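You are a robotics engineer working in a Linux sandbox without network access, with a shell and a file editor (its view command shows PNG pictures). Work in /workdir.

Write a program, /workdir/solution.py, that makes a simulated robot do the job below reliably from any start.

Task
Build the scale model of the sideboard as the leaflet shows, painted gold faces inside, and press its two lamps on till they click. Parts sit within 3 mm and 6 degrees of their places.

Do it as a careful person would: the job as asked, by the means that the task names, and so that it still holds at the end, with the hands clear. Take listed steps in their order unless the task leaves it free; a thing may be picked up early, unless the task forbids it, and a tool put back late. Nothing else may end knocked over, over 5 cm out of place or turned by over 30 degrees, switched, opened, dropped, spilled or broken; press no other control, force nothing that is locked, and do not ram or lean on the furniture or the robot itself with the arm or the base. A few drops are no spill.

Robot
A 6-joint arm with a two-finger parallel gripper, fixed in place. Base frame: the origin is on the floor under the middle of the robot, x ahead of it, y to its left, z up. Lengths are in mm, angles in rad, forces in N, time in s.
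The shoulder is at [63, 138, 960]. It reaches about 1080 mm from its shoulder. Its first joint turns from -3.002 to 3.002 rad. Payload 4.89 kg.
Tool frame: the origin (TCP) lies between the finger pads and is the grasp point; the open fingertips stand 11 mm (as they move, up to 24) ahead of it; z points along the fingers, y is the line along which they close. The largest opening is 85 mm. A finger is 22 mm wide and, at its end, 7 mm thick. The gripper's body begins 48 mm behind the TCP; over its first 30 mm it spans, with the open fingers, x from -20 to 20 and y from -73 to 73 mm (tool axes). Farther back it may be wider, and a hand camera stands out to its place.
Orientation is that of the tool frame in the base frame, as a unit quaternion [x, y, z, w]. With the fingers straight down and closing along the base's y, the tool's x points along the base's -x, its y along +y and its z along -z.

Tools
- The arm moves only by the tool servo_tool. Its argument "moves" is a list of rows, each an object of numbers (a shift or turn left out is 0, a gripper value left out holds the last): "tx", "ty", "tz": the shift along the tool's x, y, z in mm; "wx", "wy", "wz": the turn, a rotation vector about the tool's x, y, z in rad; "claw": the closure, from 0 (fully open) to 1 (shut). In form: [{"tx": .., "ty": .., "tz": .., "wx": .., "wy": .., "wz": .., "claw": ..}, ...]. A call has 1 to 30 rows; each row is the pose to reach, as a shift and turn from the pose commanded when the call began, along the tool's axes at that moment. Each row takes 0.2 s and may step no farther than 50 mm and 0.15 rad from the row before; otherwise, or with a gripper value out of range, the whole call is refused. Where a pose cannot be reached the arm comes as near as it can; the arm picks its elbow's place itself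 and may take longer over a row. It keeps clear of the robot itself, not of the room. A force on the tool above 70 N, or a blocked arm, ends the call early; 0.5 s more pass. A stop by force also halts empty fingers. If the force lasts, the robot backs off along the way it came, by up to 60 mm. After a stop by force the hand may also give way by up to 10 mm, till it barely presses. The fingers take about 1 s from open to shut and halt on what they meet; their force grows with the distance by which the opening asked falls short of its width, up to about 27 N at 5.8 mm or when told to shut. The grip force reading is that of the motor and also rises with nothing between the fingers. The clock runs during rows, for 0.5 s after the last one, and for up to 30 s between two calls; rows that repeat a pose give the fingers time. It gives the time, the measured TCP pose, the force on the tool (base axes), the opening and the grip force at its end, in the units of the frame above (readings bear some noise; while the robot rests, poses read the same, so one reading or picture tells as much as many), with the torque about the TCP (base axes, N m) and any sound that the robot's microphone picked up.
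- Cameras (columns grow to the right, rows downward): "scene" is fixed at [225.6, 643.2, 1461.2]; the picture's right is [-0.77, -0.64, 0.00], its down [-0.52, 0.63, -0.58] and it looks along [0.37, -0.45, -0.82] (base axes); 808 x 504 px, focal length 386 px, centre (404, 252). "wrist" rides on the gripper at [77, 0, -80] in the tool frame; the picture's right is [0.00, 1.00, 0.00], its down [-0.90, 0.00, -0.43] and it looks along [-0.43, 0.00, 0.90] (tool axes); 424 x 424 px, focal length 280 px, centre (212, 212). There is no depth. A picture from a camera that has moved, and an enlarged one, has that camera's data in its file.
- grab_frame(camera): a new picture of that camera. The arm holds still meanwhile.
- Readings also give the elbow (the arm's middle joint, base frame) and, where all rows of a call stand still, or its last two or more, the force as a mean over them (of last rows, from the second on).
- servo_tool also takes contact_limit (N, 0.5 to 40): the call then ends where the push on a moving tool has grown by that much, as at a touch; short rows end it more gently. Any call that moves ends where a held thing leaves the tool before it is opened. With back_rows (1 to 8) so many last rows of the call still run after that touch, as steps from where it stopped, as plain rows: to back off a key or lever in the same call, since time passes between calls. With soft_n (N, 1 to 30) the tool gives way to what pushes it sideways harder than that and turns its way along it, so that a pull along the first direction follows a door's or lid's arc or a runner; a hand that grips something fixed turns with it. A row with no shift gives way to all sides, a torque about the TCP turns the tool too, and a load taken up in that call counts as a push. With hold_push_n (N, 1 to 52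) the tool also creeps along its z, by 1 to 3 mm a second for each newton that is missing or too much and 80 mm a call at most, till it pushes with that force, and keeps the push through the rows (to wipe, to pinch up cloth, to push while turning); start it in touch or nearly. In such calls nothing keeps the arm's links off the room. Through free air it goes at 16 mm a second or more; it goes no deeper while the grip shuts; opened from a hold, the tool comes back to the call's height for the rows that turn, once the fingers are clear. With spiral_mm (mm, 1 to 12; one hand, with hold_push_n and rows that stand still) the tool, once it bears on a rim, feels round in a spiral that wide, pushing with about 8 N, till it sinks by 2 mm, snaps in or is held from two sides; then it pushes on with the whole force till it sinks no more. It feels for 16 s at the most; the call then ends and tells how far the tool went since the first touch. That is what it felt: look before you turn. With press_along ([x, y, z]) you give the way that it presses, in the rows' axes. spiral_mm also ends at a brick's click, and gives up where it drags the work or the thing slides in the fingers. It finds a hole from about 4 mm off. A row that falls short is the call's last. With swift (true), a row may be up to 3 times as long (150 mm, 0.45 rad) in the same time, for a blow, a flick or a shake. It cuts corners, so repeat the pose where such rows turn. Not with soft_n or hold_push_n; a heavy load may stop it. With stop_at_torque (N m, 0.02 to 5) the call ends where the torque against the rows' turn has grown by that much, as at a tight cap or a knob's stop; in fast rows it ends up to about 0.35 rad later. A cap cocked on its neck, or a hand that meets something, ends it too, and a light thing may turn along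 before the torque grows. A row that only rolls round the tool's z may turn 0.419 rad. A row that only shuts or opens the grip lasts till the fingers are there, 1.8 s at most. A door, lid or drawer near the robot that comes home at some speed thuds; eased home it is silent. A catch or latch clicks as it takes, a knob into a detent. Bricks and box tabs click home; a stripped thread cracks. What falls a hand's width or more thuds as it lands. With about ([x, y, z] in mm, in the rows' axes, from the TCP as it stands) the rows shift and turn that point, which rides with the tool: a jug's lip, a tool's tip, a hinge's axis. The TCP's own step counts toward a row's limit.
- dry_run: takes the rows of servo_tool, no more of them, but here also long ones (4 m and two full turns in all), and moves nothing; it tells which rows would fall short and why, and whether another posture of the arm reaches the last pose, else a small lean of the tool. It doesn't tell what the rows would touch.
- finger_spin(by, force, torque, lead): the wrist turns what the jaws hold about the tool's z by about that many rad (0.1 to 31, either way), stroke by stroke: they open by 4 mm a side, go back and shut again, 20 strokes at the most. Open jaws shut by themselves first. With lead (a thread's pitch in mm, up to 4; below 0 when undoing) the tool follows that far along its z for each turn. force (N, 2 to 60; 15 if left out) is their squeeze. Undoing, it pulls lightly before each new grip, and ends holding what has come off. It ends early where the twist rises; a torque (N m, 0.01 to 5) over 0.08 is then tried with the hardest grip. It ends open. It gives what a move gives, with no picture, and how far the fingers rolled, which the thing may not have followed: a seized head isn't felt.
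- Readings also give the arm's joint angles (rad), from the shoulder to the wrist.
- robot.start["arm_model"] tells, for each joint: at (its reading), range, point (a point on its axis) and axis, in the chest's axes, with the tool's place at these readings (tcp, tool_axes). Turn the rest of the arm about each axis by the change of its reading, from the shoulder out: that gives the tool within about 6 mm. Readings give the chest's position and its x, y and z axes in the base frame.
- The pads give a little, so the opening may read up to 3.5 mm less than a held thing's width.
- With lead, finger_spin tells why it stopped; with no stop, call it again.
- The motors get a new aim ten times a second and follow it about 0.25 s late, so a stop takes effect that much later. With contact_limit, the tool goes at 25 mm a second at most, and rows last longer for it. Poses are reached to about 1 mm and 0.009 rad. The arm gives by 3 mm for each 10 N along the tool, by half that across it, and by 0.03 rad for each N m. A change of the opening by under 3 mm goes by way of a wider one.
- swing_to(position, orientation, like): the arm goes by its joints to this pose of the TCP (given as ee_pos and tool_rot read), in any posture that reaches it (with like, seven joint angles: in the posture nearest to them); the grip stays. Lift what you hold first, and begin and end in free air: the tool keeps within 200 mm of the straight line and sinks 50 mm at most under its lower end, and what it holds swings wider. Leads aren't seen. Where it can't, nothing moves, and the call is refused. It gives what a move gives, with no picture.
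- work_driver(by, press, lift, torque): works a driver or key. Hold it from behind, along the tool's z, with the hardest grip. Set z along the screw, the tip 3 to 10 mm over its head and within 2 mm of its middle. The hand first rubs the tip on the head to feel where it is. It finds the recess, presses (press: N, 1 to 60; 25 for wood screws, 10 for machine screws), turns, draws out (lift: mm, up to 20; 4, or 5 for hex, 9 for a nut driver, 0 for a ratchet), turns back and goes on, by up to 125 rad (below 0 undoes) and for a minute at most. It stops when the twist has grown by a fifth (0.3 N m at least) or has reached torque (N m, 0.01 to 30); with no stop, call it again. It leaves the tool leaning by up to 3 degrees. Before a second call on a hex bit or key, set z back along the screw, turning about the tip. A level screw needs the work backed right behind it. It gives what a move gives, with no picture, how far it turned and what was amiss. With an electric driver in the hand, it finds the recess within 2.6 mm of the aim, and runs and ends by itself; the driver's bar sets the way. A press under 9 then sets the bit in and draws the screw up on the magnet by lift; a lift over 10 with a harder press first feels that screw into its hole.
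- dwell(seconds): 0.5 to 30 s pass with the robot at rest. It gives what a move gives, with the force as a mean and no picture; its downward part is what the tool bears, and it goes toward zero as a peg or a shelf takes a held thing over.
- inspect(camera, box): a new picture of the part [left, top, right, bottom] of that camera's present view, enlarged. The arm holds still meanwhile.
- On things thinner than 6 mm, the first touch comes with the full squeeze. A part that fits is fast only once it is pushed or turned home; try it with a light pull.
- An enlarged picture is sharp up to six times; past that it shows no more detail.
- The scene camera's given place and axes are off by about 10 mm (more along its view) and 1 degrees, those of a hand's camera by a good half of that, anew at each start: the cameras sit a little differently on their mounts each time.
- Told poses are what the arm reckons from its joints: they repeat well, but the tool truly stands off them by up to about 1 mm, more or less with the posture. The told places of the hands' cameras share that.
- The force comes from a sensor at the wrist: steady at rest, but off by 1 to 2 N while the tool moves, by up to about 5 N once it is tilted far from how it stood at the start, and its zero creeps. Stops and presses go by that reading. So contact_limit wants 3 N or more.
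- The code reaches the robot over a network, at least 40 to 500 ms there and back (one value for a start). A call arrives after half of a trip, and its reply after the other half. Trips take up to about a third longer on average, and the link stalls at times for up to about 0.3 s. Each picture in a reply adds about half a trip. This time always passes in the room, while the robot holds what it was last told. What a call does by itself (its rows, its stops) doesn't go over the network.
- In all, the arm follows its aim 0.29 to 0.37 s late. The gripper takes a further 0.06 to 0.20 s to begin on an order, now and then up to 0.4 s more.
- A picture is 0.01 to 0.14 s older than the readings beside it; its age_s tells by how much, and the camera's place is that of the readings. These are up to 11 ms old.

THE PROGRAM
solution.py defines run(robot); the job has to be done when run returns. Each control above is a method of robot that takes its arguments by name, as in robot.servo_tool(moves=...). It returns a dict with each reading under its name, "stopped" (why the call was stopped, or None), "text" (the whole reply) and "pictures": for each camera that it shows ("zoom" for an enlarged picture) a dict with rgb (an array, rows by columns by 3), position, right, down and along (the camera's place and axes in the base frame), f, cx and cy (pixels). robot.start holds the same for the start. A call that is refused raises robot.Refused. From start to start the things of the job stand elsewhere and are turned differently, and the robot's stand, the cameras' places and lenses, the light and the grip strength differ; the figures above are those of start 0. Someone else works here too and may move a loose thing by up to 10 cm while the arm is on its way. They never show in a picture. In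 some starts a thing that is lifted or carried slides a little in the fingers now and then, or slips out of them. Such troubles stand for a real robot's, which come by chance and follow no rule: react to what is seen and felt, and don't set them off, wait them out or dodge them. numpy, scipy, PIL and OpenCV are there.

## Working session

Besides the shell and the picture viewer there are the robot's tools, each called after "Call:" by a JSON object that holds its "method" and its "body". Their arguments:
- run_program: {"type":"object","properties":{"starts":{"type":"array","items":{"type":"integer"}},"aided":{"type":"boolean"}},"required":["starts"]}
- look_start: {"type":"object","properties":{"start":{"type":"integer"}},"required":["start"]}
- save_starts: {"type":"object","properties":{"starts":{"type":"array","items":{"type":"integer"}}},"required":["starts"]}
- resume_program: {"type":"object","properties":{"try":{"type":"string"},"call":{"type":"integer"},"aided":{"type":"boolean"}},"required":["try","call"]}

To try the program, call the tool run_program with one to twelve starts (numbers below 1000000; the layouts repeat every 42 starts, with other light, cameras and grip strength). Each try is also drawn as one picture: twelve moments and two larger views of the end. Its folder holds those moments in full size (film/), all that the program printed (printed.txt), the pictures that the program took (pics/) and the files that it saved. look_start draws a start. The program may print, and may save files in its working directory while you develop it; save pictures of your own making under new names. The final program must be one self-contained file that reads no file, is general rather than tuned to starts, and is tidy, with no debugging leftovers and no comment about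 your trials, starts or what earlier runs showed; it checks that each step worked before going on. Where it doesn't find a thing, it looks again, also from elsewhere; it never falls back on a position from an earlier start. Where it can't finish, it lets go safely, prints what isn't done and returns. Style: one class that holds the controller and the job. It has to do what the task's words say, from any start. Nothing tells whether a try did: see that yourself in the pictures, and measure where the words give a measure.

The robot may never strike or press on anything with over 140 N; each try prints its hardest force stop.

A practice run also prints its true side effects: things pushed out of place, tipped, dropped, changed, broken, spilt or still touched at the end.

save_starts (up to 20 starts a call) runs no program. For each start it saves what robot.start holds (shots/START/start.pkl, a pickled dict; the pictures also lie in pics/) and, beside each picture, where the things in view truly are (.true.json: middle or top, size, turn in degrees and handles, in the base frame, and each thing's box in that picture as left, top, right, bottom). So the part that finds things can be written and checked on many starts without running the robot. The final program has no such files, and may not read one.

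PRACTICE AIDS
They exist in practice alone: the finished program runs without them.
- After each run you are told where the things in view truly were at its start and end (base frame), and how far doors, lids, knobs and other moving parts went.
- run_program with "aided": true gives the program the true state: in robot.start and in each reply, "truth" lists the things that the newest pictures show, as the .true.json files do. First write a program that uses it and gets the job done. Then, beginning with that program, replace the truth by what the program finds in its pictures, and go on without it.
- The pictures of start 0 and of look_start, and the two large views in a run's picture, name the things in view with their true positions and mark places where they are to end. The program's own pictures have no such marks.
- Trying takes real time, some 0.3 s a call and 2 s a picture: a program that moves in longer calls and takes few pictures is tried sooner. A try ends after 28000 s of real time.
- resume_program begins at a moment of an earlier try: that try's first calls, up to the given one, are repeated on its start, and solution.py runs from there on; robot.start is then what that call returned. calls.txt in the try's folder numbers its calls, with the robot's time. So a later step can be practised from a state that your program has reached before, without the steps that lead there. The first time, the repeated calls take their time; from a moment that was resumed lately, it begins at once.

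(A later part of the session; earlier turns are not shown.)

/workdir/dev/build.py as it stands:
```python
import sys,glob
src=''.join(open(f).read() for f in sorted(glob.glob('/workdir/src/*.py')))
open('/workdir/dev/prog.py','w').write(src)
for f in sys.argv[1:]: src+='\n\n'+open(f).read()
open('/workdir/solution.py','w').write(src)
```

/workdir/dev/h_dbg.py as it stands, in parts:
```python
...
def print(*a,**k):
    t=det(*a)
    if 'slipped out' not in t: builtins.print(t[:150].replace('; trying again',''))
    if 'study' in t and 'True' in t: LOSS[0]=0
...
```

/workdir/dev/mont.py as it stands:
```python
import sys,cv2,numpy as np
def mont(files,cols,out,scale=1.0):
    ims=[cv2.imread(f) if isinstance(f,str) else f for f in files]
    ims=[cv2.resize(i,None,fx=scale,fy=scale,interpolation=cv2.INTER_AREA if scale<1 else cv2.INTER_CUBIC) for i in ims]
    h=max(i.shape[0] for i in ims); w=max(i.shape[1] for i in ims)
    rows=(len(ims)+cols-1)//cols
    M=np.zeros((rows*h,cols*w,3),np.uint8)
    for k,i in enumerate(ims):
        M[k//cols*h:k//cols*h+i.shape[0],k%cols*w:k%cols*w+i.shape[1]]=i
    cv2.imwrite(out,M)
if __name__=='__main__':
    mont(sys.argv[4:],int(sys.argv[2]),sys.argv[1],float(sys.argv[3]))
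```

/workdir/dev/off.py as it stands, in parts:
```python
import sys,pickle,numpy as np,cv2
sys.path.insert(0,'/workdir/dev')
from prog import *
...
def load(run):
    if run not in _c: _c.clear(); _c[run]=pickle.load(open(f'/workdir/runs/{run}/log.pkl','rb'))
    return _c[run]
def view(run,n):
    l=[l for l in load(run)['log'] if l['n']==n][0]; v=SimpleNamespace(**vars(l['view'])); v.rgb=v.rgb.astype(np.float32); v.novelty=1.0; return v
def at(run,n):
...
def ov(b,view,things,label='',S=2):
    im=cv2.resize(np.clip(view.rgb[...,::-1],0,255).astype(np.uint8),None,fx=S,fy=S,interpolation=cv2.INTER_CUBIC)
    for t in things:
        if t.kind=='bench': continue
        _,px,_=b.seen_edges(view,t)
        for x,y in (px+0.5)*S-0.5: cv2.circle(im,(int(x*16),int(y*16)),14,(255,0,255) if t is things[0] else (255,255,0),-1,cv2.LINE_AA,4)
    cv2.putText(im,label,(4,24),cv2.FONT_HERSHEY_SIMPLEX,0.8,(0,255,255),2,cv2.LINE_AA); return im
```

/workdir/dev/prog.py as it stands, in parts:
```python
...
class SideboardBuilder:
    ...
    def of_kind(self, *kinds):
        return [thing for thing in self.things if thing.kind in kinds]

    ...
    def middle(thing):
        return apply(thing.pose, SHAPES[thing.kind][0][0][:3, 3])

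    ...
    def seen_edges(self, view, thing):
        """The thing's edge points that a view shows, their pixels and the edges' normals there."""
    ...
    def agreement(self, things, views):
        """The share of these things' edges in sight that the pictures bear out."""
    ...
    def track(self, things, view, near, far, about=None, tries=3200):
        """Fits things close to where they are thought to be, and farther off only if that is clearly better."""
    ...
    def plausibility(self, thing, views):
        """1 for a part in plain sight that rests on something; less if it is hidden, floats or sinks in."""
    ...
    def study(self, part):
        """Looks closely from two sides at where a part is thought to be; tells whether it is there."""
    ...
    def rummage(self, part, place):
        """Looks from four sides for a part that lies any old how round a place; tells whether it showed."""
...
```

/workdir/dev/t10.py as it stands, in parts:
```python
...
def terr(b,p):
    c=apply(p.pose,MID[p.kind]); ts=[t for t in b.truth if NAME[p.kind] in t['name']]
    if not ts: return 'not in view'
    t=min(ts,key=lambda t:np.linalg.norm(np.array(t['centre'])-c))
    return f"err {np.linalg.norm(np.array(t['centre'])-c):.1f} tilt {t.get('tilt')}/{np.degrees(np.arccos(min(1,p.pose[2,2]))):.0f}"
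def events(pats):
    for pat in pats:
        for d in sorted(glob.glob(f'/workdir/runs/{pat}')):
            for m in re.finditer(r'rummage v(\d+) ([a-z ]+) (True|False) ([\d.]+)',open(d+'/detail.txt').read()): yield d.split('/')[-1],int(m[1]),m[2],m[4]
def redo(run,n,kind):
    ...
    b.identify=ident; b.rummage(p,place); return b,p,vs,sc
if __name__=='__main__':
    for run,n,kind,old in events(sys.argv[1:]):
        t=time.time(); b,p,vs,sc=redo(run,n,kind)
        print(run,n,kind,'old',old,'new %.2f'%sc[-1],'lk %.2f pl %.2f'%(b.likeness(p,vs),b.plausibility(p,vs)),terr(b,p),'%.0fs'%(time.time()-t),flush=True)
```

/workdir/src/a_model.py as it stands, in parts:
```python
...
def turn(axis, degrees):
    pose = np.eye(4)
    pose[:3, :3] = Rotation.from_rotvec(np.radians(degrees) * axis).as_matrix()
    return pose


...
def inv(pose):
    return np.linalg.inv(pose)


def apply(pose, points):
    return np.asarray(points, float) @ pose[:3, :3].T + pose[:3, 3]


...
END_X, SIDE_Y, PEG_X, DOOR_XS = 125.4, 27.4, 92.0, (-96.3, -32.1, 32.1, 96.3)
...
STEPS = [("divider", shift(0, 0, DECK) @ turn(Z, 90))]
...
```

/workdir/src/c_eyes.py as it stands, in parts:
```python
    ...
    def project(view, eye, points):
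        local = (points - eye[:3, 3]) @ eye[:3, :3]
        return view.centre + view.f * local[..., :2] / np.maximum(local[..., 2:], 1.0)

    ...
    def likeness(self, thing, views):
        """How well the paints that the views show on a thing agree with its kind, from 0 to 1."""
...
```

```bash
cd /workdir; python3 dev/build.py; cat > dev/t16.py <<'E'
# replays logged rummages (4 views) and studies (2 views) of a kind
import sys,re,glob,time; sys.path.insert(0,'/workdir/dev')
from off import *
from t10 import terr
def events(pats,what,kind):
    for pat in pats:
        for d in sorted(glob.glob(f'/workdir/runs/{pat}')):
            for m in list(re.finditer(what+r' v(\d+) ('+kind+r') (True|False) ([\d.]+)',open(d+'/detail.txt').read()))[:MAX]: yield d.split('/')[-1],int(m[1]),m[2],m[4]
def rum(run,n,kind):
    b,v=at(run,n); p=[t for t in b.of_kind(kind) if t.lost][-1]; vs=[view(run,k) for k in (n-3,n-2,n-1,n)]
    eye=b.eye(vs[1]); ray=(eye@turn(X,8))[:3,2]; place=eye[:3,3]+ray*(760-eye[2,3])/ray[2]
    it=iter(vs); b.go_to_see=lambda *a,**k:None; b.shoot=lambda *a:next(it)
    _i=b.identify; sc=[]
    def ident(*a): sc.append(_i(*a)); return sc[-1]
    b.identify=ident; b.rummage(p,place); return b,p,vs,sc
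def stu(run,n,kind):
    b,v=at(run,n); vs=[view(run,k) for k in (n-1,n)]
    eye=b.eye(vs[1]); ax=eye[:3,2]
    def off(t): 
        px=b.project(vs[1],eye,b.middle(t)); return np.linalg.norm(px-len(vs[1].rgb)/2)+1000*t.lost
    p=min(b.of_kind(kind),key=off)
    it=iter(vs); b.go_to_see=lambda *a,**k:None; b.look=lambda *a:next(it)
    _i=b.identify; sc=[]
    def ident(*a): sc.append(_i(*a)); return sc[-1]
    b.identify=ident; b.study(p); return b,p,vs,sc
if __name__=='__main__':
    what,kind,MAX=sys.argv[1],sys.argv[2],int(sys.argv[3])
    for run,n,kind,old in events(sys.argv[4:],what,kind):
        t=time.time()
        try: b,p,vs,sc=(rum if what=='rummage' else stu)(run,n,kind)
        except Exception as e: print(run,n,'EXC',repr(e)); continue
        print(run,n,kind,'old',old,'new %.2f'%sc[-1],'ag %.2f lk %.2f pl %.2f'%(b.agreement([p],vs),b.likeness(p,vs),b.plausibility(p,vs)),terr(b,p),'%.0fs'%(time.time()-t),flush=True)
E
(python3 dev/t16.py rummage lamp 4 028_start42 028_start45 > /tmp/a.txt &  python3 dev/t16.py rummage lamp 5 028_start43 028_start44 > /tmp/b.txt; wait; cat /tmp/a.txt /tmp/b.txt)
```

```text
028_start42 134 lamp old 0.17 new 0.51 ag 0.75 lk 0.55 pl 1.00 err 1.3 tilt 0/0 29s
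028_start42 138 lamp old 0.13 new 0.43 ag 0.62 lk 0.56 pl 1.00 err 1.3 tilt 0/0 27s
028_start42 142 lamp old 0.21 new 0.14 ag 0.27 lk 0.29 pl 1.00 err 162.6 tilt 0/82 25s
028_start42 148 lamp old 0.11 new 0.07 ag 0.19 lk 0.15 pl 0.97 err 170.6 tilt 0/119 21s
028_start45 136 lamp old 0.55 new 0.61 ag 0.76 lk 0.72 pl 1.00 err 0.7 tilt 0/0 25s
028_start45 145 lamp old 0.69 new 0.76 ag 0.77 lk 0.99 pl 1.00 err 0.9 tilt 0/0 26s
028_start43 123 lamp old 0.16 new 0.60 ag 0.67 lk 0.84 pl 1.00 err 0.6 tilt 93/93 26s
028_start43 127 lamp old 0.18 new 0.67 ag 0.67 lk 1.00 pl 1.00 err 0.7 tilt 93/93 26s
028_start43 131 lamp old 0.14 new 0.13 ag 0.28 lk 0.21 pl 1.00 err 266.4 tilt 93/102 27s
028_start43 135 lamp old 0.17 new 0.10 ag 0.23 lk 0.20 pl 1.00 err 94.0 tilt 93/82 24s
028_start43 139 lamp old 0.15 new 0.10 ag 0.21 lk 0.29 pl 1.00 err 157.3 tilt 0/79 27s
028_start44 127 lamp old 0.12 new 0.09 ag 0.18 lk 0.32 pl 0.93 err 134.1 tilt 180/99 23s
028_start44 131 lamp old 0.58 new 0.82 ag 0.84 lk 0.96 pl 1.00 err 1.0 tilt 180/180 22s
028_start44 137 lamp old 0.20 new 0.17 ag 0.35 lk 0.27 pl 1.00 err 202.6 tilt 0/81 22s
028_start44 146 lamp old 0.24 new 0.11 ag 0.28 lk 0.12 pl 0.96 err 189.9 tilt 0/82 23s
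028_start44 152 lamp old 0.20 new 0.18 ag 0.36 lk 0.30 pl 1.00 err 226.4 tilt 0/81 23s
```

```bash
cd /workdir; (python3 dev/t16.py study lamp 4 028_start4? > /tmp/a.txt &  python3 dev/t16.py study lamp 3 '025_start*' '024_start*' > /tmp/b.txt; wait; cat /tmp/a.txt /tmp/b.txt); sed -n 75,171p src/e_survey.py
```

```text
028_start42 127 lamp old 0.80 new 0.79 ag 0.80 lk 1.00 pl 1.00 err 1.6 tilt 0/0 5s
028_start42 144 lamp old 0.33 new 0.16 ag 0.50 lk 0.00 pl 0.70 err 203.0 tilt 0/103 5s
028_start42 154 lamp old 0.39 new 0.16 ag 0.39 lk 0.33 pl 0.32 err 216.7 tilt 0/77 5s
028_start42 156 lamp old 0.40 new 0.15 ag 0.51 lk 0.00 pl 1.00 err 208.0 tilt 0/78 5s
028_start43 153 lamp old 0.20 new 0.12 ag 0.21 lk 0.31 pl 1.00 err 158.9 tilt 0/75 5s
028_start43 163 lamp old 0.43 new 0.77 ag 0.77 lk 1.00 pl 1.00 err 0.6 tilt 93/93 5s
028_start43 165 lamp old 0.42 new 0.77 ag 0.76 lk 1.00 pl 1.00 err 0.7 tilt 92/93 5s
028_start43 167 lamp old 0.63 new 0.77 ag 0.78 lk 1.00 pl 1.00 err 0.8 tilt 93/93 5s
028_start44 133 lamp old 0.28 new 0.81 ag 0.81 lk 1.00 pl 1.00 err 0.8 tilt 180/180 5s
028_start44 139 lamp old 0.39 new 0.13 ag 0.43 lk 0.00 pl 1.00 err 190.4 tilt 0/79 5s
028_start44 142 lamp old 0.32 new 0.13 ag 0.43 lk 0.00 pl 0.99 err 190.1 tilt 0/78 5s
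028_start44 148 lamp old 0.36 new 0.14 ag 0.46 lk 0.00 pl 0.97 err 207.5 tilt 0/71 5s
028_start45 138 lamp old 0.77 new 0.89 ag 0.89 lk 1.00 pl 1.00 err 0.6 tilt 0/0 5s
028_start45 147 lamp old 0.86 new 0.88 ag 0.88 lk 1.00 pl 1.00 err 0.7 tilt 0/0 5s
028_start45 162 lamp old 0.81 new 0.83 ag 0.83 lk 1.00 pl 1.00 err 0.5 tilt 0/0 5s
028_start45 180 lamp old 0.84 new 0.87 ag 0.87 lk 1.00 pl 1.00 err 0.3 tilt 0/0 5s
025_start14 128 lamp old 0.81 new 0.85 ag 0.85 lk 1.00 pl 1.00 err 0.8 tilt 0/0 5s
025_start14 137 lamp old 0.77 new 0.80 ag 0.80 lk 1.00 pl 1.00 err 0.5 tilt 0/0 5s
025_start15 116 lamp old 0.81 new 0.82 ag 0.82 lk 1.00 pl 1.00 err 0.7 tilt 0/0 5s
025_start15 126 lamp old 0.78 new 0.85 ag 0.85 lk 1.00 pl 1.00 err 1.3 tilt 0/0 5s
024_start10 217 lamp old 0.85 new 0.86 ag 0.86 lk 1.00 pl 1.00 err 0.9 tilt 0/0 5s
024_start10 226 lamp old 0.83 new 0.85 ag 0.85 lk 1.00 pl 1.00 err 1.1 tilt 0/0 5s
024_start11 124 lamp old 0.83 new 0.83 ag 0.83 lk 1.00 pl 1.00 err 0.3 tilt 0/0 5s
024_start12 121 lamp old 0.83 new 0.88 ag 0.88 lk 1.00 pl 1.00 err 1.1 tilt 0/0 5s
024_start16 138 lamp old 0.87 new 0.85 ag 0.85 lk 1.00 pl 1.00 err 1.0 tilt 0/0 5s
024_start7 139 lamp old 0.88 new 0.88 ag 0.88 lk 1.00 pl 1.00 err 1.4 tilt 0/0 5s
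024_start7 148 lamp old 0.82 new 0.83 ag 0.83 lk 1.00 pl 1.00 err 1.3 tilt 0/0 5s
    def search(self, thing, views, grid, spread):
        return self.identify(thing, views, spread, self.patch_guesses(thing, views, grid))

    def find_leaflet(self, views, grid):
        """The leaflet's foot is the long straight side that the largest patch of paper turns to the robot."""
        paper = (self.plan_view(views, "paper", grid, 5, [self.base]) > 0.6).astype(np.uint8)
        _, labels, stats, _ = cv2.connectedComponentsWithStats(cv2.morphologyEx(paper, cv2.MORPH_CLOSE, np.ones((7, 7))))
        if len(stats) < 2:
            return
        patch = labels == 1 + np.argmax(stats[1:, cv2.CC_STAT_AREA])
        points = np.column_stack([grid[0][patch], grid[1][patch], np.full(patch.sum(), self.bench.pose[2, 3])])
        feet = []
        for yaw in range(-45, 46, 2):
            axes = frame(np.zeros(3), np.cross(self.outward(points.mean(0)), Z), Z) @ turn(Z, yaw)
            x, y, z = apply(inv(axes), points).T
            front = np.percentile(y, 0.5)
            foot = x[y < front + 30]
            feet.append((len(foot), [axes @ shift(middle, front, z[0]) for middle in (foot.min() + 210, foot.max() - 210)]))
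        guesses = [pose for _, poses in sorted(feet, key=lambda foot: -foot[0])[:3] for pose in poses]
        self.identify(self.add("leaflet", guesses[0]), views, (30, 20, 1, 1, 0.5, 5), guesses)

    def look_down(self, target, heading=None, tilt=10):
        """A wide picture from high above the bench."""
        self.go_to_see(target, 435 / np.cos(np.radians(tilt)), heading, tilt, floor=320)
        return self.shoot()

    def find_base(self):
        """Finds the base from high above: first where the fixed camera suggests, then all along the bench."""
        scene = self.make_view(self.robot.start["pictures"]["scene"], "scene")
        grid = self.grid_round(SHOULDER + 200 * X, 900, 5)
        paint, length, breadth, height, _ = PATCHES["base"][0]
        hints = self.match_patch(self.plan_view([scene], paint, grid, height), grid, length, breadth, 2)
        places = [hint[:3, 3] for hint in hints] + [apply(turn(Z, yaw), 700 * X) for yaw in (0, 30, 60, -30, 90, -60)]
        base = SimpleNamespace(kind="base", pose=np.eye(4), dead_ends=[])
        for place in places:
            place = np.r_[place[:2], BENCH_HEIGHT]
            try:
                view = self.look_down(place)
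            except Trouble:
                continue
            if self.search(base, [view], self.grid_round(place, 330, 4), (15, 15, 15, 0.01, 0.01, 4)) > 0.7:
                self.base = self.add("base", base.pose)
                return view
        raise Trouble("the base is not to be seen")

    def survey(self):
        """Finds the base, calibrates the hand camera on it and maps the rest of the bench."""
        self.bench.pose = shift(z=BENCH_HEIGHT - 20)
        self.set_width(OPEN)
        views = [self.find_base()]
        origin, close = self.base.pose, []
        for swing, tilt in ((0, 8), (85, 28), (85, -2), (0, 45), (-85, -2), (-85, 28)):
            self.go_to_see(self.middle(self.base), 260, apply(turn(Z, swing), origin[:3, 1]), tilt, self.base, floor=170)
            close.append(self.shoot())
        self.calibrate(close)
        self.built = [self.base]
        origin = self.base.pose
        for x, y, tilt in ((280, -20, 10), (280, 220, 32), (0, 220, 32), (-320, 220, 32), (-320, -20, 10)):
            views.append(self.look_down(apply(origin, [x, y, 0]), origin[:3, 1], tilt))
        self.white["wrist"] = np.median([view.grey[:2] for view in views if self.colours(view) is not None], axis=0)
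        grid = self.grid_round(origin[:3, 3], 580, 4)
        self.find_leaflet(views, grid)
        for kind in RACKS:
            if self.search(self.add(kind, np.eye(4)), views, grid, (12, 12, 1, 0.1, 0.1, 5)) < 0.45:
                self.things.pop()
        for rack in self.of_kind(*RACK_SLOTS):
            self.read_rack(rack)
        for kind in ("shelf", "top", "lamp", "divider", "end panel", "back panel") + DOORS:
            while len(self.of_kind(kind)) < sum(step == kind for step, _ in STEPS):
                part = self.add(kind, origin)
                score = self.search(part, views, grid, ANY_WAY if kind in PANELS else (10, 10, 1.5, 1, 1, 7))
                part.sure, part.lost = score > 0.55 and kind not in PANELS, score < 0.15
        bare = np.nan_to_num(self.plan_view(views, "bare", grid, 0)).astype(np.float32)
        free = cv2.blur(bare, (27, 27))[::8, ::8] > 0.96
        self.bare_spots = [np.array([x, y, origin[2, 3]]) for x, y in zip(*(g[::8, ::8][free] for g in grid))]

    def read_rack(self, rack):
        """Finds which panels stand in a rack's slots, and which way round."""
        kinds, places = RACK_SLOTS[rack.kind]
        views = []
        for swing in (-55, 55) if rack.kind == "end rack" else (0,):
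            self.go_to_see(self.middle(rack) + 35 * Z, 250, apply(turn(Z, swing), self.base.pose[:3, 1]), 45, rack)
            views.append(self.shoot())
        slots = [rack.pose @ shift(x, y, RACK) @ turn(Z, yaw) for x, y, yaw in places]
        panels = [self.add(kinds[0], slot) for slot in slots]
        readings = [{None: (0.35, slot)} for slot in slots]
        for part, slot, reading in zip(panels, slots, readings):
            for part.kind in sorted(set(kinds) - {None}):
                score = self.identify(part, views, (5, 3, 0.3, 0.3, 0.3, 2), self.lookalikes(part.kind, slot))
                reading[part.kind] = score, part.pose
        order = max(itertools.permutations(kinds), key=lambda row: sum(r[kind][0] for r, kind in zip(readings, row)))
        for part, kind, reading in zip(panels, order, readings):
            part.kind = kind if reading[kind][0] > 0.35 else None
            part.pose, part.sure = reading[part.kind][1], True
            self.slots.append((rack, part.pose))
        self.things = [thing for thing in self.things if thing.kind]
```

```bash
cd /workdir; grep -h "seated top" runs/02[0-8]*/detail.txt | cut -c1-140; grep -H "home lamp" runs/02[0-8]*/detail.txt | cut -c5-120; grep -H JUDGE runs/02[4-8]*/detail.txt | cut -c5-120
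```

```text
 seated top v116 True [0.73, 0.6] [-0.7 0.3 0.7 -0.2 0.3 0.1] true-est [-1.2 0.7 -0.2] tilt 0/0 t 701.8
 seated top v125 True [0.71, 0.64] [-0.3 0.7 0.9 0.2 0. 0.2] true-est [-0.9 0.6 0.3] tilt 0/0 t 678.0
 seated top v118 True [0.78, 0.6] [-0.6 0.2 0.6 -0.1 0.2 0.1] true-est [-1.4 -0.4 -0.2] tilt 0/0 t 578.5
 seated top v228 True [0.78, 0.63] [0.6 0.2 0.2] true-est [-1.3 -0.6 2.] tilt 0/0 t 1328.4
 seated top v178 False [0.8, 0.68] [0.6 4.3 2.1] true-est [0.8 -0.8 1.6] tilt 2/2 t 928.5
 seated top v195 False [0.74, 0.64] [0.8 4.3 2.4] true-est [1.9 -1. 1.6] tilt 2/2 t 1043.6
 seated top v215 True [0.85, 0.61] [0.6 -0.4 0.3] true-est [0.6 -1.6 2.3] tilt 0/0 t 1158.3
 seated top v115 True [0.8, 0.62] [0.3 0.2 0.7] true-est [-0.1 -0.6 2.5] tilt 0/1 t 676.8
 seated top v112 True [0.77, 0.61] [0.2 -0. 0.4] true-est [1.1 -0.5 0.8] tilt 0/0 t 651.4
 seated top v154 False [0.73, 0.58] [0.3 4. 1.4] true-est [5.3 -0.1 1.6] tilt 2/1 t 897.0
 seated top v163 True [0.81, 0.72] [0.2 0.8 0.5] true-est [0.4 0.9 0.9] tilt 0/0 t 942.4
 seated top v129 True [0.77, 0.62] [0.2 0.8 0.7] true-est [-0.1 -0.2 -0.5] tilt 0/0 t 650.8
 seated top v137 True [0.69, 0.55] [0.2 -0.1 0.6] true-est [0.3 -0.1 1.6] tilt 0/1 t 703.2
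 seated top v126 True [0.7, 0.57] [0.9 1.1 0.4] true-est [0.1 -0.3 1.5] tilt 0/0 t 702.0
 seated top v114 True [0.8, 0.63] [0.9 0.7 0.4] true-est [0.6 -0.1 -0.3] tilt 0/0 t 709.3
 seated top v120 True [0.79, 0.71] [0.8 1.3 0.3] true-est [-0. -0. 1.9] tilt 0/0 t 794.2
 seated top v120 True [0.8, 0.63] [0.8 0.9 0.3] true-est [-0.1 0.7 1.4] tilt 0/0 t 680.0
 seated top v125 True [0.57, 0.61] [0.7 0.5 0.3] true-est [0.5 -1.9 0.2] tilt 0/0 t 761.5
 seated top v116 True [0.62, 0.63] [0.5 0.4 0.3] true-est [0.3 -0.2 0.3] tilt 0/0 t 716.6
 seated top v111 True [0.65, 0.64] [0.4 0.5 0.4] true-est [-0.5 -1. 1.4] tilt 0/0 t 712.0
 seated top v127 True [0.5, 0.61] [2.1 0.1 0.4] true-est [0.3 -0.7 1.5] tilt 0/0 t 819.4
/020_start0/detail.txt: home lamp #341 True [-3.5 1.1 1.5 -0. 0.1 0.]
/020_start0/detail.txt: home lamp #359 True [-0.2 0.3 1. 0.1 0.1 -0.1]
/020_start4/detail.txt: home lamp #357 True [0.4 0.3 1.7 -0.2 -0.1 0.]
/020_start4/detail.txt: home lamp #377 True [0.3 -0.9 1.2 -0.2 -0. -0.2]
/020_start5/detail.txt: home lamp #341 True [0.1 0.3 1.5 0. -0.3 -0.1]
/022_start9/detail.txt: home lamp #696 True [0.6 0.1 1. 0.1 0.1 0.3]
/022_start9/detail.txt: home lamp #719 True [-0.1 0.3 1.1 0.2 0.2 -0.1]
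/024_start10/detail.txt: home lamp #615 True [0.1 -0.2 0.8 -0.3 0.2 -0.1]
/024_start10/detail.txt: home lamp #642 True [-0.2 -0.3 0.9 0.3 0.1 -0.2]
/024_start11/detail.txt: home lamp #332 True [0.1 -0.2 1.3 0.2 0.1 -0.2]
/024_start11/detail.txt: home lamp #357 True [0.4 -0.1 0.6 -0.1 0.1 0.1]
/024_start12/detail.txt: home lamp #324 True [-0.2 -0.1 0.8 0.2 -0.3 0.2]
/024_start12/detail.txt: home lamp #349 True [0.2 0.5 0.9 0.1 -0.2 0.1]
/024_start13/detail.txt: home lamp #473 True [0.6 -0.3 1. 0.3 0.1 -0.1]
/024_start13/detail.txt: home lamp #491 True [-0.3 0.8 0.8 0.3 0.4 -0.2]
/024_start16/detail.txt: home lamp #369 True [0.2 -0.3 0.7 -0.1 0.2 -0.1]
/024_start16/detail.txt: home lamp #393 True [0.1 0.1 0.6 0.2 0.2 0.2]
/024_start7/detail.txt: home lamp #396 True [-0.1 -0.3 0.8 -0.1 -0.1 0.1]
/024_start7/detail.txt: home lamp #420 True [0.1 0.2 0.6 -0.1 0.3 0.1]
/025_start14/detail.txt: home lamp #377 True [-0.1 1.2 0.4 0.2 0.2 -0.1]
/025_start14/detail.txt: home lamp #400 True [-0.2 0.7 0.6 0.2 -0.3 0.1]
/025_start15/detail.txt: home lamp #346 True [0.5 -0. 0.7 -0.1 0.1 0.2]
/025_start15/detail.txt: home lamp #373 False [-0.1 2.8 8.8 -0.1 -0.2 -0.1]
/025_start15/detail.txt: home lamp #384 False [-0.7 -2. 8.9 -0.5 -0.3 0.1]
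/025_start15/detail.txt: home lamp #395 False [-2.5 0.7 8.6 -0.3 0.4 0.1]
/025_start15/detail.txt: home lamp #406 False [-1.8 -4.2 8.2 -1.2 1.3 0.1]
/025_start15/detail.txt: home lamp #421 False [-4.6 -1.9 6.7 -3.2 4.6 0.1]
/025_start15/detail.txt: home lamp #432 False [0.8 2. 8.9 0.2 -0. 0.2]
/025_start15/detail.txt: home lamp #443 False [-1.4 0.3 8.8 0.2 -0. 0.1]
/025_start15/detail.txt: home lamp #454 False [-0.6 -1.8 8.7 -0.7 0.2 -0.5]
/025_start15/detail.txt: home lamp #477 False [-0.6 -0.7 9. -0.3 -0.2 -0.3]
/025_start15/detail.txt: home lamp #488 False [-1.1 0.3 8.9 0. -0.1 0.2]
/025_start15/detail.txt: home lamp #498 False [-2.1 -0.6 9. 0.2 -0.1 -0.5]
/025_start15/detail.txt: home lamp #509 False [3.2 -1.7 8.7 -0. -0.2 0.4]
/025_start15/detail.txt: home lamp #528 False [-0.4 0.5 8.8 -0.1 -0.1 -0.1]
/025_start15/detail.txt: home lamp #539 False [-1.4 -0.7 8.8 -0.2 -0.2 -0.2]
/025_start15/detail.txt: home lamp #550 False [-0.4 1.1 8.7 0.2 -0. -0.3]
/025_start15/detail.txt: home lamp #561 False [-4.7 -7.4 5.5 -4.2 4.9 0.3]
/025_start15/detail.txt: home lamp #589 False [-0.4 0.4 8.9 -0. -0.4 -0.3]
/025_start15/detail.txt: home lamp #600 False [1.7 2.7 8.9 -0.2 -0.3 -0.2]
/025_start15/detail.txt: home lamp #611 False [-2.9 1.7 8.9 0.2 0.1 0.3]
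/025_start15/detail.txt: home lamp #622 False [-5.1 -6.6 5.6 -4.3 4.4 0.5]
/025_start15/detail.txt: home lamp #637 False [-0. -0.7 8.7 0.2 -0.3 -0.]
/025_start15/detail.txt: home lamp #648 False [-0.1 2.1 8.8 0.1 -0.3 0.1]
/025_start15/detail.txt: home lamp #659 False [-1.8 0.5 7.8 -1.5 1.6 0.3]
/025_start15/detail.txt: home lamp #670 False [-5.1 -6.9 5.3 -4. 4.5 -0.]
/025_start15/detail.txt: home lamp #687 False [-0.3 0.6 8. -1.1 1. -0.4]
/025_start15/detail.txt: home lamp #698 False [-0.8 -0.4 8.6 -0.6 0.6 -0.]
/025_start15/detail.txt: home lamp #709 False [-3.5 -1.3 7.6 -1.2 1.6 -0.1]
/025_start15/detail.txt: home lamp #718 False [0.1 -1.3 8.9 0.3 -0.1 0.1]
/025_start18/detail.txt: home lamp #361 True [-0.6 1. 0.7 0.4 0.3 0.]
/025_start18/detail.txt: home lamp #381 True [0.1 -0.4 0.7 -0.1 -0.2 0.3]
/025_start55/detail.txt: home lamp #352 True [0.5 0.1 0.5 -0. -0.2 0.1]
/025_start55/detail.txt: home lamp #370 True [0.3 0.5 1. 0.1 0.1 0.3]
/028_start44/detail.txt: home lamp #349 True [0.6 0.4 1. -0. -0.1 0.2]
/028_start45/detail.txt: home lamp #439 False [-3.8 -3.2 9.4 -2.6 4.8 0.]
/028_start45/detail.txt: home lamp #453 False [-6.2 -4.6 7.5 -2.8 4.8 -0.1]
/028_start45/detail.txt: home lamp #484 False [-4.7 -0.7 8.7 -2.1 4.5 0.1]
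/028_start45/detail.txt: home lamp #495 False [-4.4 -4.2 7.2 -2.6 4.5 0.1]
/028_start45/detail.txt: home lamp #507 False [-3.8 -2.9 7.2 -3. 5. 0.]
/028_start45/detail.txt: home lamp #536 False [-3.5 -3.2 8.8 -2.5 4.7 0.5]
/028_start45/detail.txt: home lamp #547 False [-6.1 -2.3 8.7 -3.1 5.7 -0.2]
/028_start45/detail.txt: home lamp #558 False [-4.3 -1.3 7.2 -2.8 4.5 -0.2]
/028_start45/detail.txt: home lamp #570 False [-5.1 -3. 7.2 -2.4 4.2 -0.2]
/028_start45/detail.txt: home lamp #603 False [-4.9 -1.7 7.2 -1.9 3.5 0.]
/028_start45/detail.txt: home lamp #614 False [-5.8 -3.2 8.6 -2.7 4.8 0.]
/028_start45/detail.txt: home lamp #625 False [-4.5 -1.9 7.3 -2.4 4. -0.1]
/028_start45/detail.txt: home lamp #636 False [-4.4 -3.2 7.6 -1.9 2.7 -0.3]
/028_start45/detail.txt: home lamp #647 False [-3.6 -1.7 7.5 -1.1 1.8 -0.5]
/028_start45/detail.txt: home lamp #658 False [-2.8 0.2 7.1 -2.1 3.2 0.1]
/028_start45/detail.txt: home lamp #667 False [-2.5 0.7 7.2 -1.6 2.1 -0.1]
/028_start45/detail.txt: home lamp #678 False [-5. -2.5 7.1 -1.9 2.9 -0.2]
/028_start45/detail.txt: home lamp #709 False [4.5 3.2 8.8 2.7 -4.5 -0.7]
/028_start45/detail.txt: home lamp #720 False [7. 3. 8.8 2.5 -4.4 0.2]
/028_start45/detail.txt: home lamp #734 False [6.5 3.6 7.3 2.9 -4.4 -0.5]
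/028_start45/detail.txt: home lamp #764 False [2.2 -4.2 7.3 -3.2 -1.8 0.3]
/028_start45/detail.txt: home lamp #773 False [3.9 -4.2 8.5 -3.6 -1.9 0.1]
/028_start45/detail.txt: home lamp #782 False [2.5 -2.7 7.2 -4.4 -2.1 -0.3]
/028_start45/detail.txt: home lamp #793 False [0.8 -5.8 7.3 -3.3 -1.9 0.3]
/028_start45/detail.txt: home lamp #804 False [1.9 -7.6 7.4 -4.7 -2.7 -0.1]
/028_start45/detail.txt: home lamp #813 False [2. -5.6 7.5 -3.6 -2.1 -0.1]
/028_start45/detail.txt: home lamp #822 False [4. -5.1 7.1 -4.3 -2.5 0.2]
/028_start45/detail.txt: home lamp #831 False [2.3 -5.7 7.1 -3.4 -2.4 -0.4]
/028_start45/detail.txt: home lamp #860 False [-5.6 -3.4 8.5 -2.1 3.8 -0.2]
/028_start45/detail.txt: home lamp #871 False [-4.6 -4.5 8.4 -2.6 4.8 -0.]
/028_start45/detail.txt: home lamp #882 False [-4.8 -3.8 7.3 -2.4 4.2 0.1]
/028_start45/detail.txt: home lamp #891 False [-5.8 -3.8 7.5 -2. 3.6 -0.2]
/028_start45/detail.txt: home lamp #904 False [-4.9 -3.5 7.2 -1.9 4. -0.2]
/028_start45/detail.txt: home lamp #913 False [-4.2 -0.9 7.1 -2.5 3.6 0.2]
/024_start10/detail.txt:JUDGE 0.0 0.1 0.9 0.7 2.2 0.9 0.2 0.4 0.4 0.2 0.5 0.1 0.1
/024_start11/detail.txt:JUDGE 1.0 0.1 1.1 0.7 1.1 0.7 0.2 0.4 0.4 0.2 0.5 0.1 0.1
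/024_start12/detail.txt:JUDGE 0.0 1.4 0.9 0.7 0.7 0.5 0.8 0.7 1.4 1.3 1.1 1.1 0.9
/024_start13/detail.txt:JUDGE 0.0 1.1 0.9 12.6 0.7 0.7 0.8 0.7 0.4 0.2 0.5 0.1 0.1
/024_start14/detail.txt:JUDGE 424.0 362.5 139.6 321.1 201.2 108.8 185.9 309.0 251.9 365.0 170.8 415.3 270.3
/024_start16/detail.txt:JUDGE 0.0 0.1 0.1 1.5 0.7 0.7 0.2 0.7 0.7 1.0 1.5 0.9 1.1
/024_start7/detail.txt:JUDGE 0.0 0.1 1.1 0.7 0.9 0.7 0.2 0.4 0.7 0.8 1.8 0.9 0.1
/025_start14/detail.txt:JUDGE 0.0 0.1 0.1 0.9 1.5 0.7 0.2 0.4 0.4 0.2 0.5 0.1 0.1
/025_start15/detail.txt:JUDGE 1.0 0.1 0.9 1.8 1.6 0.7 0.2 1.0 0.4 1.0 997.3 512.8 370.9
/025_start17/detail.txt:JUDGE 0.0 0.1 134.8 316.4 196.5 108.8 185.9 309.0 252.1 365.4 154.1 355.5 208.2
/025_start18/detail.txt:JUDGE 1.0 0.1 0.1 0.9 0.9 0.9 1.0 0.4 1.0 1.0 0.5 0.1 0.1
/025_start19/detail.txt:JUDGE 0.0 0.4 0.7 280.0 196.8 98.3 180.2 305.9 242.8 360.3 200.2 424.7 255.7
/025_start55/detail.txt:JUDGE 0.0 0.1 0.9 0.9 1.5 0.7 0.8 0.7 0.4 0.2 0.5 1.1 0.9
/026_start17/detail.txt:JUDGE 0.0 0.1 0.1 1.5 0.7 108.8 185.9 309.0 252.1 365.4 154.1 355.5 208.2
/027_start17/detail.txt:JUDGE 0.0 0.1 0.1 316.4 196.5 108.8 185.9 309.0 252.1 365.4 154.1 355.5 208.2
/028_start42/detail.txt:JUDGE 0.0 0.9 0.1 0.9 0.7 0.5 1.0 0.7 0.7 0.8 1.5 24.1 159.9
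/028_start43/detail.txt:JUDGE 0.0 0.1 0.1 0.9 1.5 0.7 0.2 0.7 0.4 0.2 0.5 308.3 197.7
/028_start44/detail.txt:JUDGE 1.0 0.1 0.1 1.8 1.5 0.9 0.8 0.7 0.4 0.2 0.5 1.4 183.9
/028_start45/detail.txt:JUDGE 2.2 1.6 0.9 2.8 1.5 0.9 2.7 1.4 2.0 1.3 6.3 5.1 181.1
```

```bash
cd /workdir; cat > dev/t17.py <<'E'
# top tracked from the lamp's hover views
import sys,re,glob,time; sys.path.insert(0,'/workdir/dev')
from off import *
for pat in sys.argv[1:]:
  for d in sorted(glob.glob(f'/workdir/runs/{pat}')):
    run=d.split('/')[-1]; txt=open(d+'/detail.txt').read()
    try: L=load(run)['log']
    except Exception: continue
    k=0
    for m in re.finditer(r'\nlamp #\d+ [^\n]*base.\)\n(?:(?!lamp #)[^\n]*\n)*? base v(\d+)[^\n]*\n grasp v(\d+)',txt):
        k+=1
        if k>4: break
        for n in (int(m[1]),int(m[2])):
            b,v=at(run,n); top=b.of_kind('top')[0]; seat=b.base.pose@STEPS[10][1]
            if (top.pose[:3,0]@seat[:3,0])<0: seat=seat@turn(Z,180)
            top.pose=seat
            sc=b.track([top],v,(0.8,0.8,0.3,0.3,0.1,0.3),(5,5,0.3,0.3,0.1,1.5))
            px=np.sign(apply(inv(seat),b.held.pose[:3,3])[0])*PEG_X
            dd=apply(inv(b.base.pose),apply(top.pose,[px,0,5]))-apply(inv(b.base.pose),apply(seat,[px,0,5]))
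            tt=[t for t in b.truth or [] if 'top' in t['name']]; bs=[t for t in b.truth or [] if 'base' in t['name']]
            tr=(b.base.pose[:3,:3].T@(np.array(tt[0]['centre'])-bs[0]['centre']))[:2] if tt and bs else ''
            print(run,n,'%.2f'%sc,len(b.seen_edges(v,top)[0]),dd[:2],'true',tr,end=' | ')
            if len(sys.argv)==2: cv2.imwrite(f'/tmp/top{n}.jpg',ov(b,v,[top,b.held]))
        print()
E
python3 dev/t17.py '024_start1[0126]' 024_start7 '025_start1[48]' 025_start55 028_start44; python3 dev/t17.py 028_start45
```

```text
024_start10 222 0.47 134 [ 0.1 -1.4] true [-0.  -1.4] | 024_start10 223 0.58 36 [ 0.5 -0.9] true [-0.  -1.4] | 
024_start10 231 0.65 139 [0.5 0.2] true [ 0.7 -0.7] | 024_start10 232 0.64 46 [ 0.3 -0.5] true [ 0.7 -0.7] | 
024_start11 120 0.62 130 [ 0.  -0.5] true [-0.7 -0.7] | 024_start11 121 0.56 51 [-0.1  0. ] true [-0.7 -0.7] | 
024_start11 129 0.57 146 [0.1 1.1] true [0. 0.] | 024_start11 130 0.72 54 [-0.2  0.4] true [0. 0.] | 
024_start12 117 0.73 120 [0.1 0.1] true [-0.  -1.4] | 024_start12 118 0.59 55 [-0.1  0.2] true [-0.  -1.4] | 
024_start12 126 0.66 145 [0.2 0.1] true [-0.  -1.4] | 024_start12 127 0.70 44 [ 0.1 -0.1] true [-0.  -1.4] | 
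024_start16 134 0.51 133 [0.8 0.4] true [1.4 0. ] | 024_start16 135 0.49 62 [1.3 0.4] true [1.4 0. ] | 
024_start16 143 0.67 121 [0.6 0.3] true [1.4 0. ] | 024_start16 144 0.67 59 [0.4 0.7] true [1.4 0. ] | 
024_start7 144 0.49 131 [0.5 0.2] true [ 0.7 -0.7] | 024_start7 145 0.55 41 [0.2 0.2] true [ 0.7 -0.7] | 
024_start7 153 0.66 139 [-0.1 -0.5] true [ 0.7 -0.7] | 024_start7 154 0.60 67 [-0.5  0.3] true [ 0.7 -0.7] | 
025_start14 133 0.49 131 [-0.6  1. ] true [-0.7  0.7] | 025_start14 134 0.53 39 [-1.   1.3] true [-0.7  0.7] | 
025_start14 142 0.55 154 [-0.4  0.9] true [-0.7  0.7] | 025_start14 143 0.49 49 [-0.6  0.3] true [-0.7  0.7] | 
025_start18 125 0.62 139 [-0.4  1.3] true [-0.   1.4] | 025_start18 126 0.54 39 [-0.6  1.3] true [-0.   1.4] | 
025_start18 132 0.62 132 [-0.3  0.5] true [-0.7  0.7] | 025_start18 133 0.73 59 [-0.6  1. ] true [-0.7  0.7] | 
025_start55 125 0.44 134 [0.6 0.4] true [0.7 0.7] | 025_start55 126 0.45 37 [1.2 0.8] true [0.7 0.7] | 
025_start55 132 0.51 146 [0.2 0.8] true [-0.7  0.7] | 025_start55 133 0.53 56 [-0.  -0.1] true [-0.7  0.7] | 
028_start44 118 0.48 129 [0.3 1. ] true [0. 0.] | 028_start44 119 0.54 52 [0.3 0.8] true [0. 0.] | 
028_start45 152 0.56 151 [-0.2 -1. ] true [-0.  -1.4] | 028_start45 153 0.54 55 [-0.5 -2.2] true [-0.  -1.4] | 
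028_start45 157 0.61 158 [-2.6 -4.2] true [-2.1 -3.5] | 028_start45 158 0.48 78 [-2.6 -4.1] true [-2.1 -3.5] | 
028_start45 167 0.56 156 [-2.8 -5.2] true [-2.8 -5.6] | 028_start45 168 0.53 73 [-3.1 -5. ] true [-2.8 -5.6] | 
028_start45 176 0.56 159 [-1.2 -4.8] true [-0.7 -4.9] | 028_start45 177 0.56 70 [-1.4 -4.5] true [-0.7 -4.9] | 
```

```bash
cd /workdir; sed -n 236,262p runs/028_start45/detail.txt | cut -c1-160; python3 dev/mont.py /tmp/m.png 3 0.6 /tmp/top152.jpg runs/028_start45/v154*.jpg runs/028_start45/v155*.jpg; ls runs/028_start45/v15*
```

```text
 id lamp [0.86, 0.86, 0.86, 0.85]
 id lamp [0.86, 0.86, 0.86, 0.86]
 study v147 lamp True 0.86 [-260.1 -107.9 0.7 -63.9 0.1] true-est [-0.3 0.6 -0.1] tilt 0/0
lamp #418 (44.0, ([0. , 0. , 85.1]), (-1.0), 0.0, 'base')
 pre v148 0.89 [-260. -107.7 0.7 -63.5 0.1]
 pre v149 0.87 [-260.1 -107.9 0.7 -63.5 0.1]
 grasp v150 #426 0.70 [-0.5 0.3 -0.1] true-est [-0.2 0.7 -0.1] tilt 0/0
 grasp v151 #430 0.75 [-0.6 0.5 -0.1] true-est [0.3 -0.4 0.] tilt 0/0
 base v152 True 0.91 [0. 0.3 -0.]
 grasp v153 #433 0.76 [-0.6 0.5 -0.1] true-est [-0.2 -0.8 0.2] tilt 0/0
 grasp v154 #435 0.77 [-0.6 0.5 -0.1] true-est [-0.4 -0.7 0.] tilt 0/0
 grasp v155 #439 0.50 [-1. -2.1 5.5] true-est [1.4 0.2 -2.] tilt 6/5
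 home lamp #439 False [-3.8 -3.2 9.4 -2.6 4.8 0.]
something is in the way of the lamp; trying again
lamp #442 (44.0, ([0. , 0. , 85.1]), (-1.0), 0.0, 'base')
 grasp v156 #444 0.73 [-2.7 0.4 6.6] true-est [-0.1 -0.8 0.] tilt 1/1
 base v157 True 0.89 [-0. 0.2 -0.]
 grasp v158 #447 0.76 [-2.7 0.4 6.5] true-est [0.3 -0.1 0.5] tilt 0/1
 grasp v159 #449 0.75 [-2.7 0.4 6.5] true-est [0.6 0.1 0.4] tilt 0/0
 grasp v160 #453 0.77 [-4.4 0.1 12.8] true-est [0.5 -0.7 -0.1] tilt 5/6
 home lamp #453 False [-6.2 -4.6 7.5 -2.8 4.8 -0.1]
something is in the way of the lamp; trying again
 set_down #460
 base v161 True 0.77 [-0. 0. 0.]
 base v162 True 0.77 [-0. 0. 0.]
 id lamp [0.8, 0.8, 0.07, 0.07]
 id lamp [0.81, 0.81, 0.81, 0.81]
runs/028_start45/v150_aimlamp.jpg
runs/028_start45/v151_aimlamp.jpg
runs/028_start45/v153_aimlamp.jpg
runs/028_start45/v154_aimlamp.jpg
runs/028_start45/v155_aimlamp.jpg
runs/028_start45/v156_aimlamp.jpg
runs/028_start45/v158_aimlamp.jpg
runs/028_start45/v159_aimlamp.jpg
```

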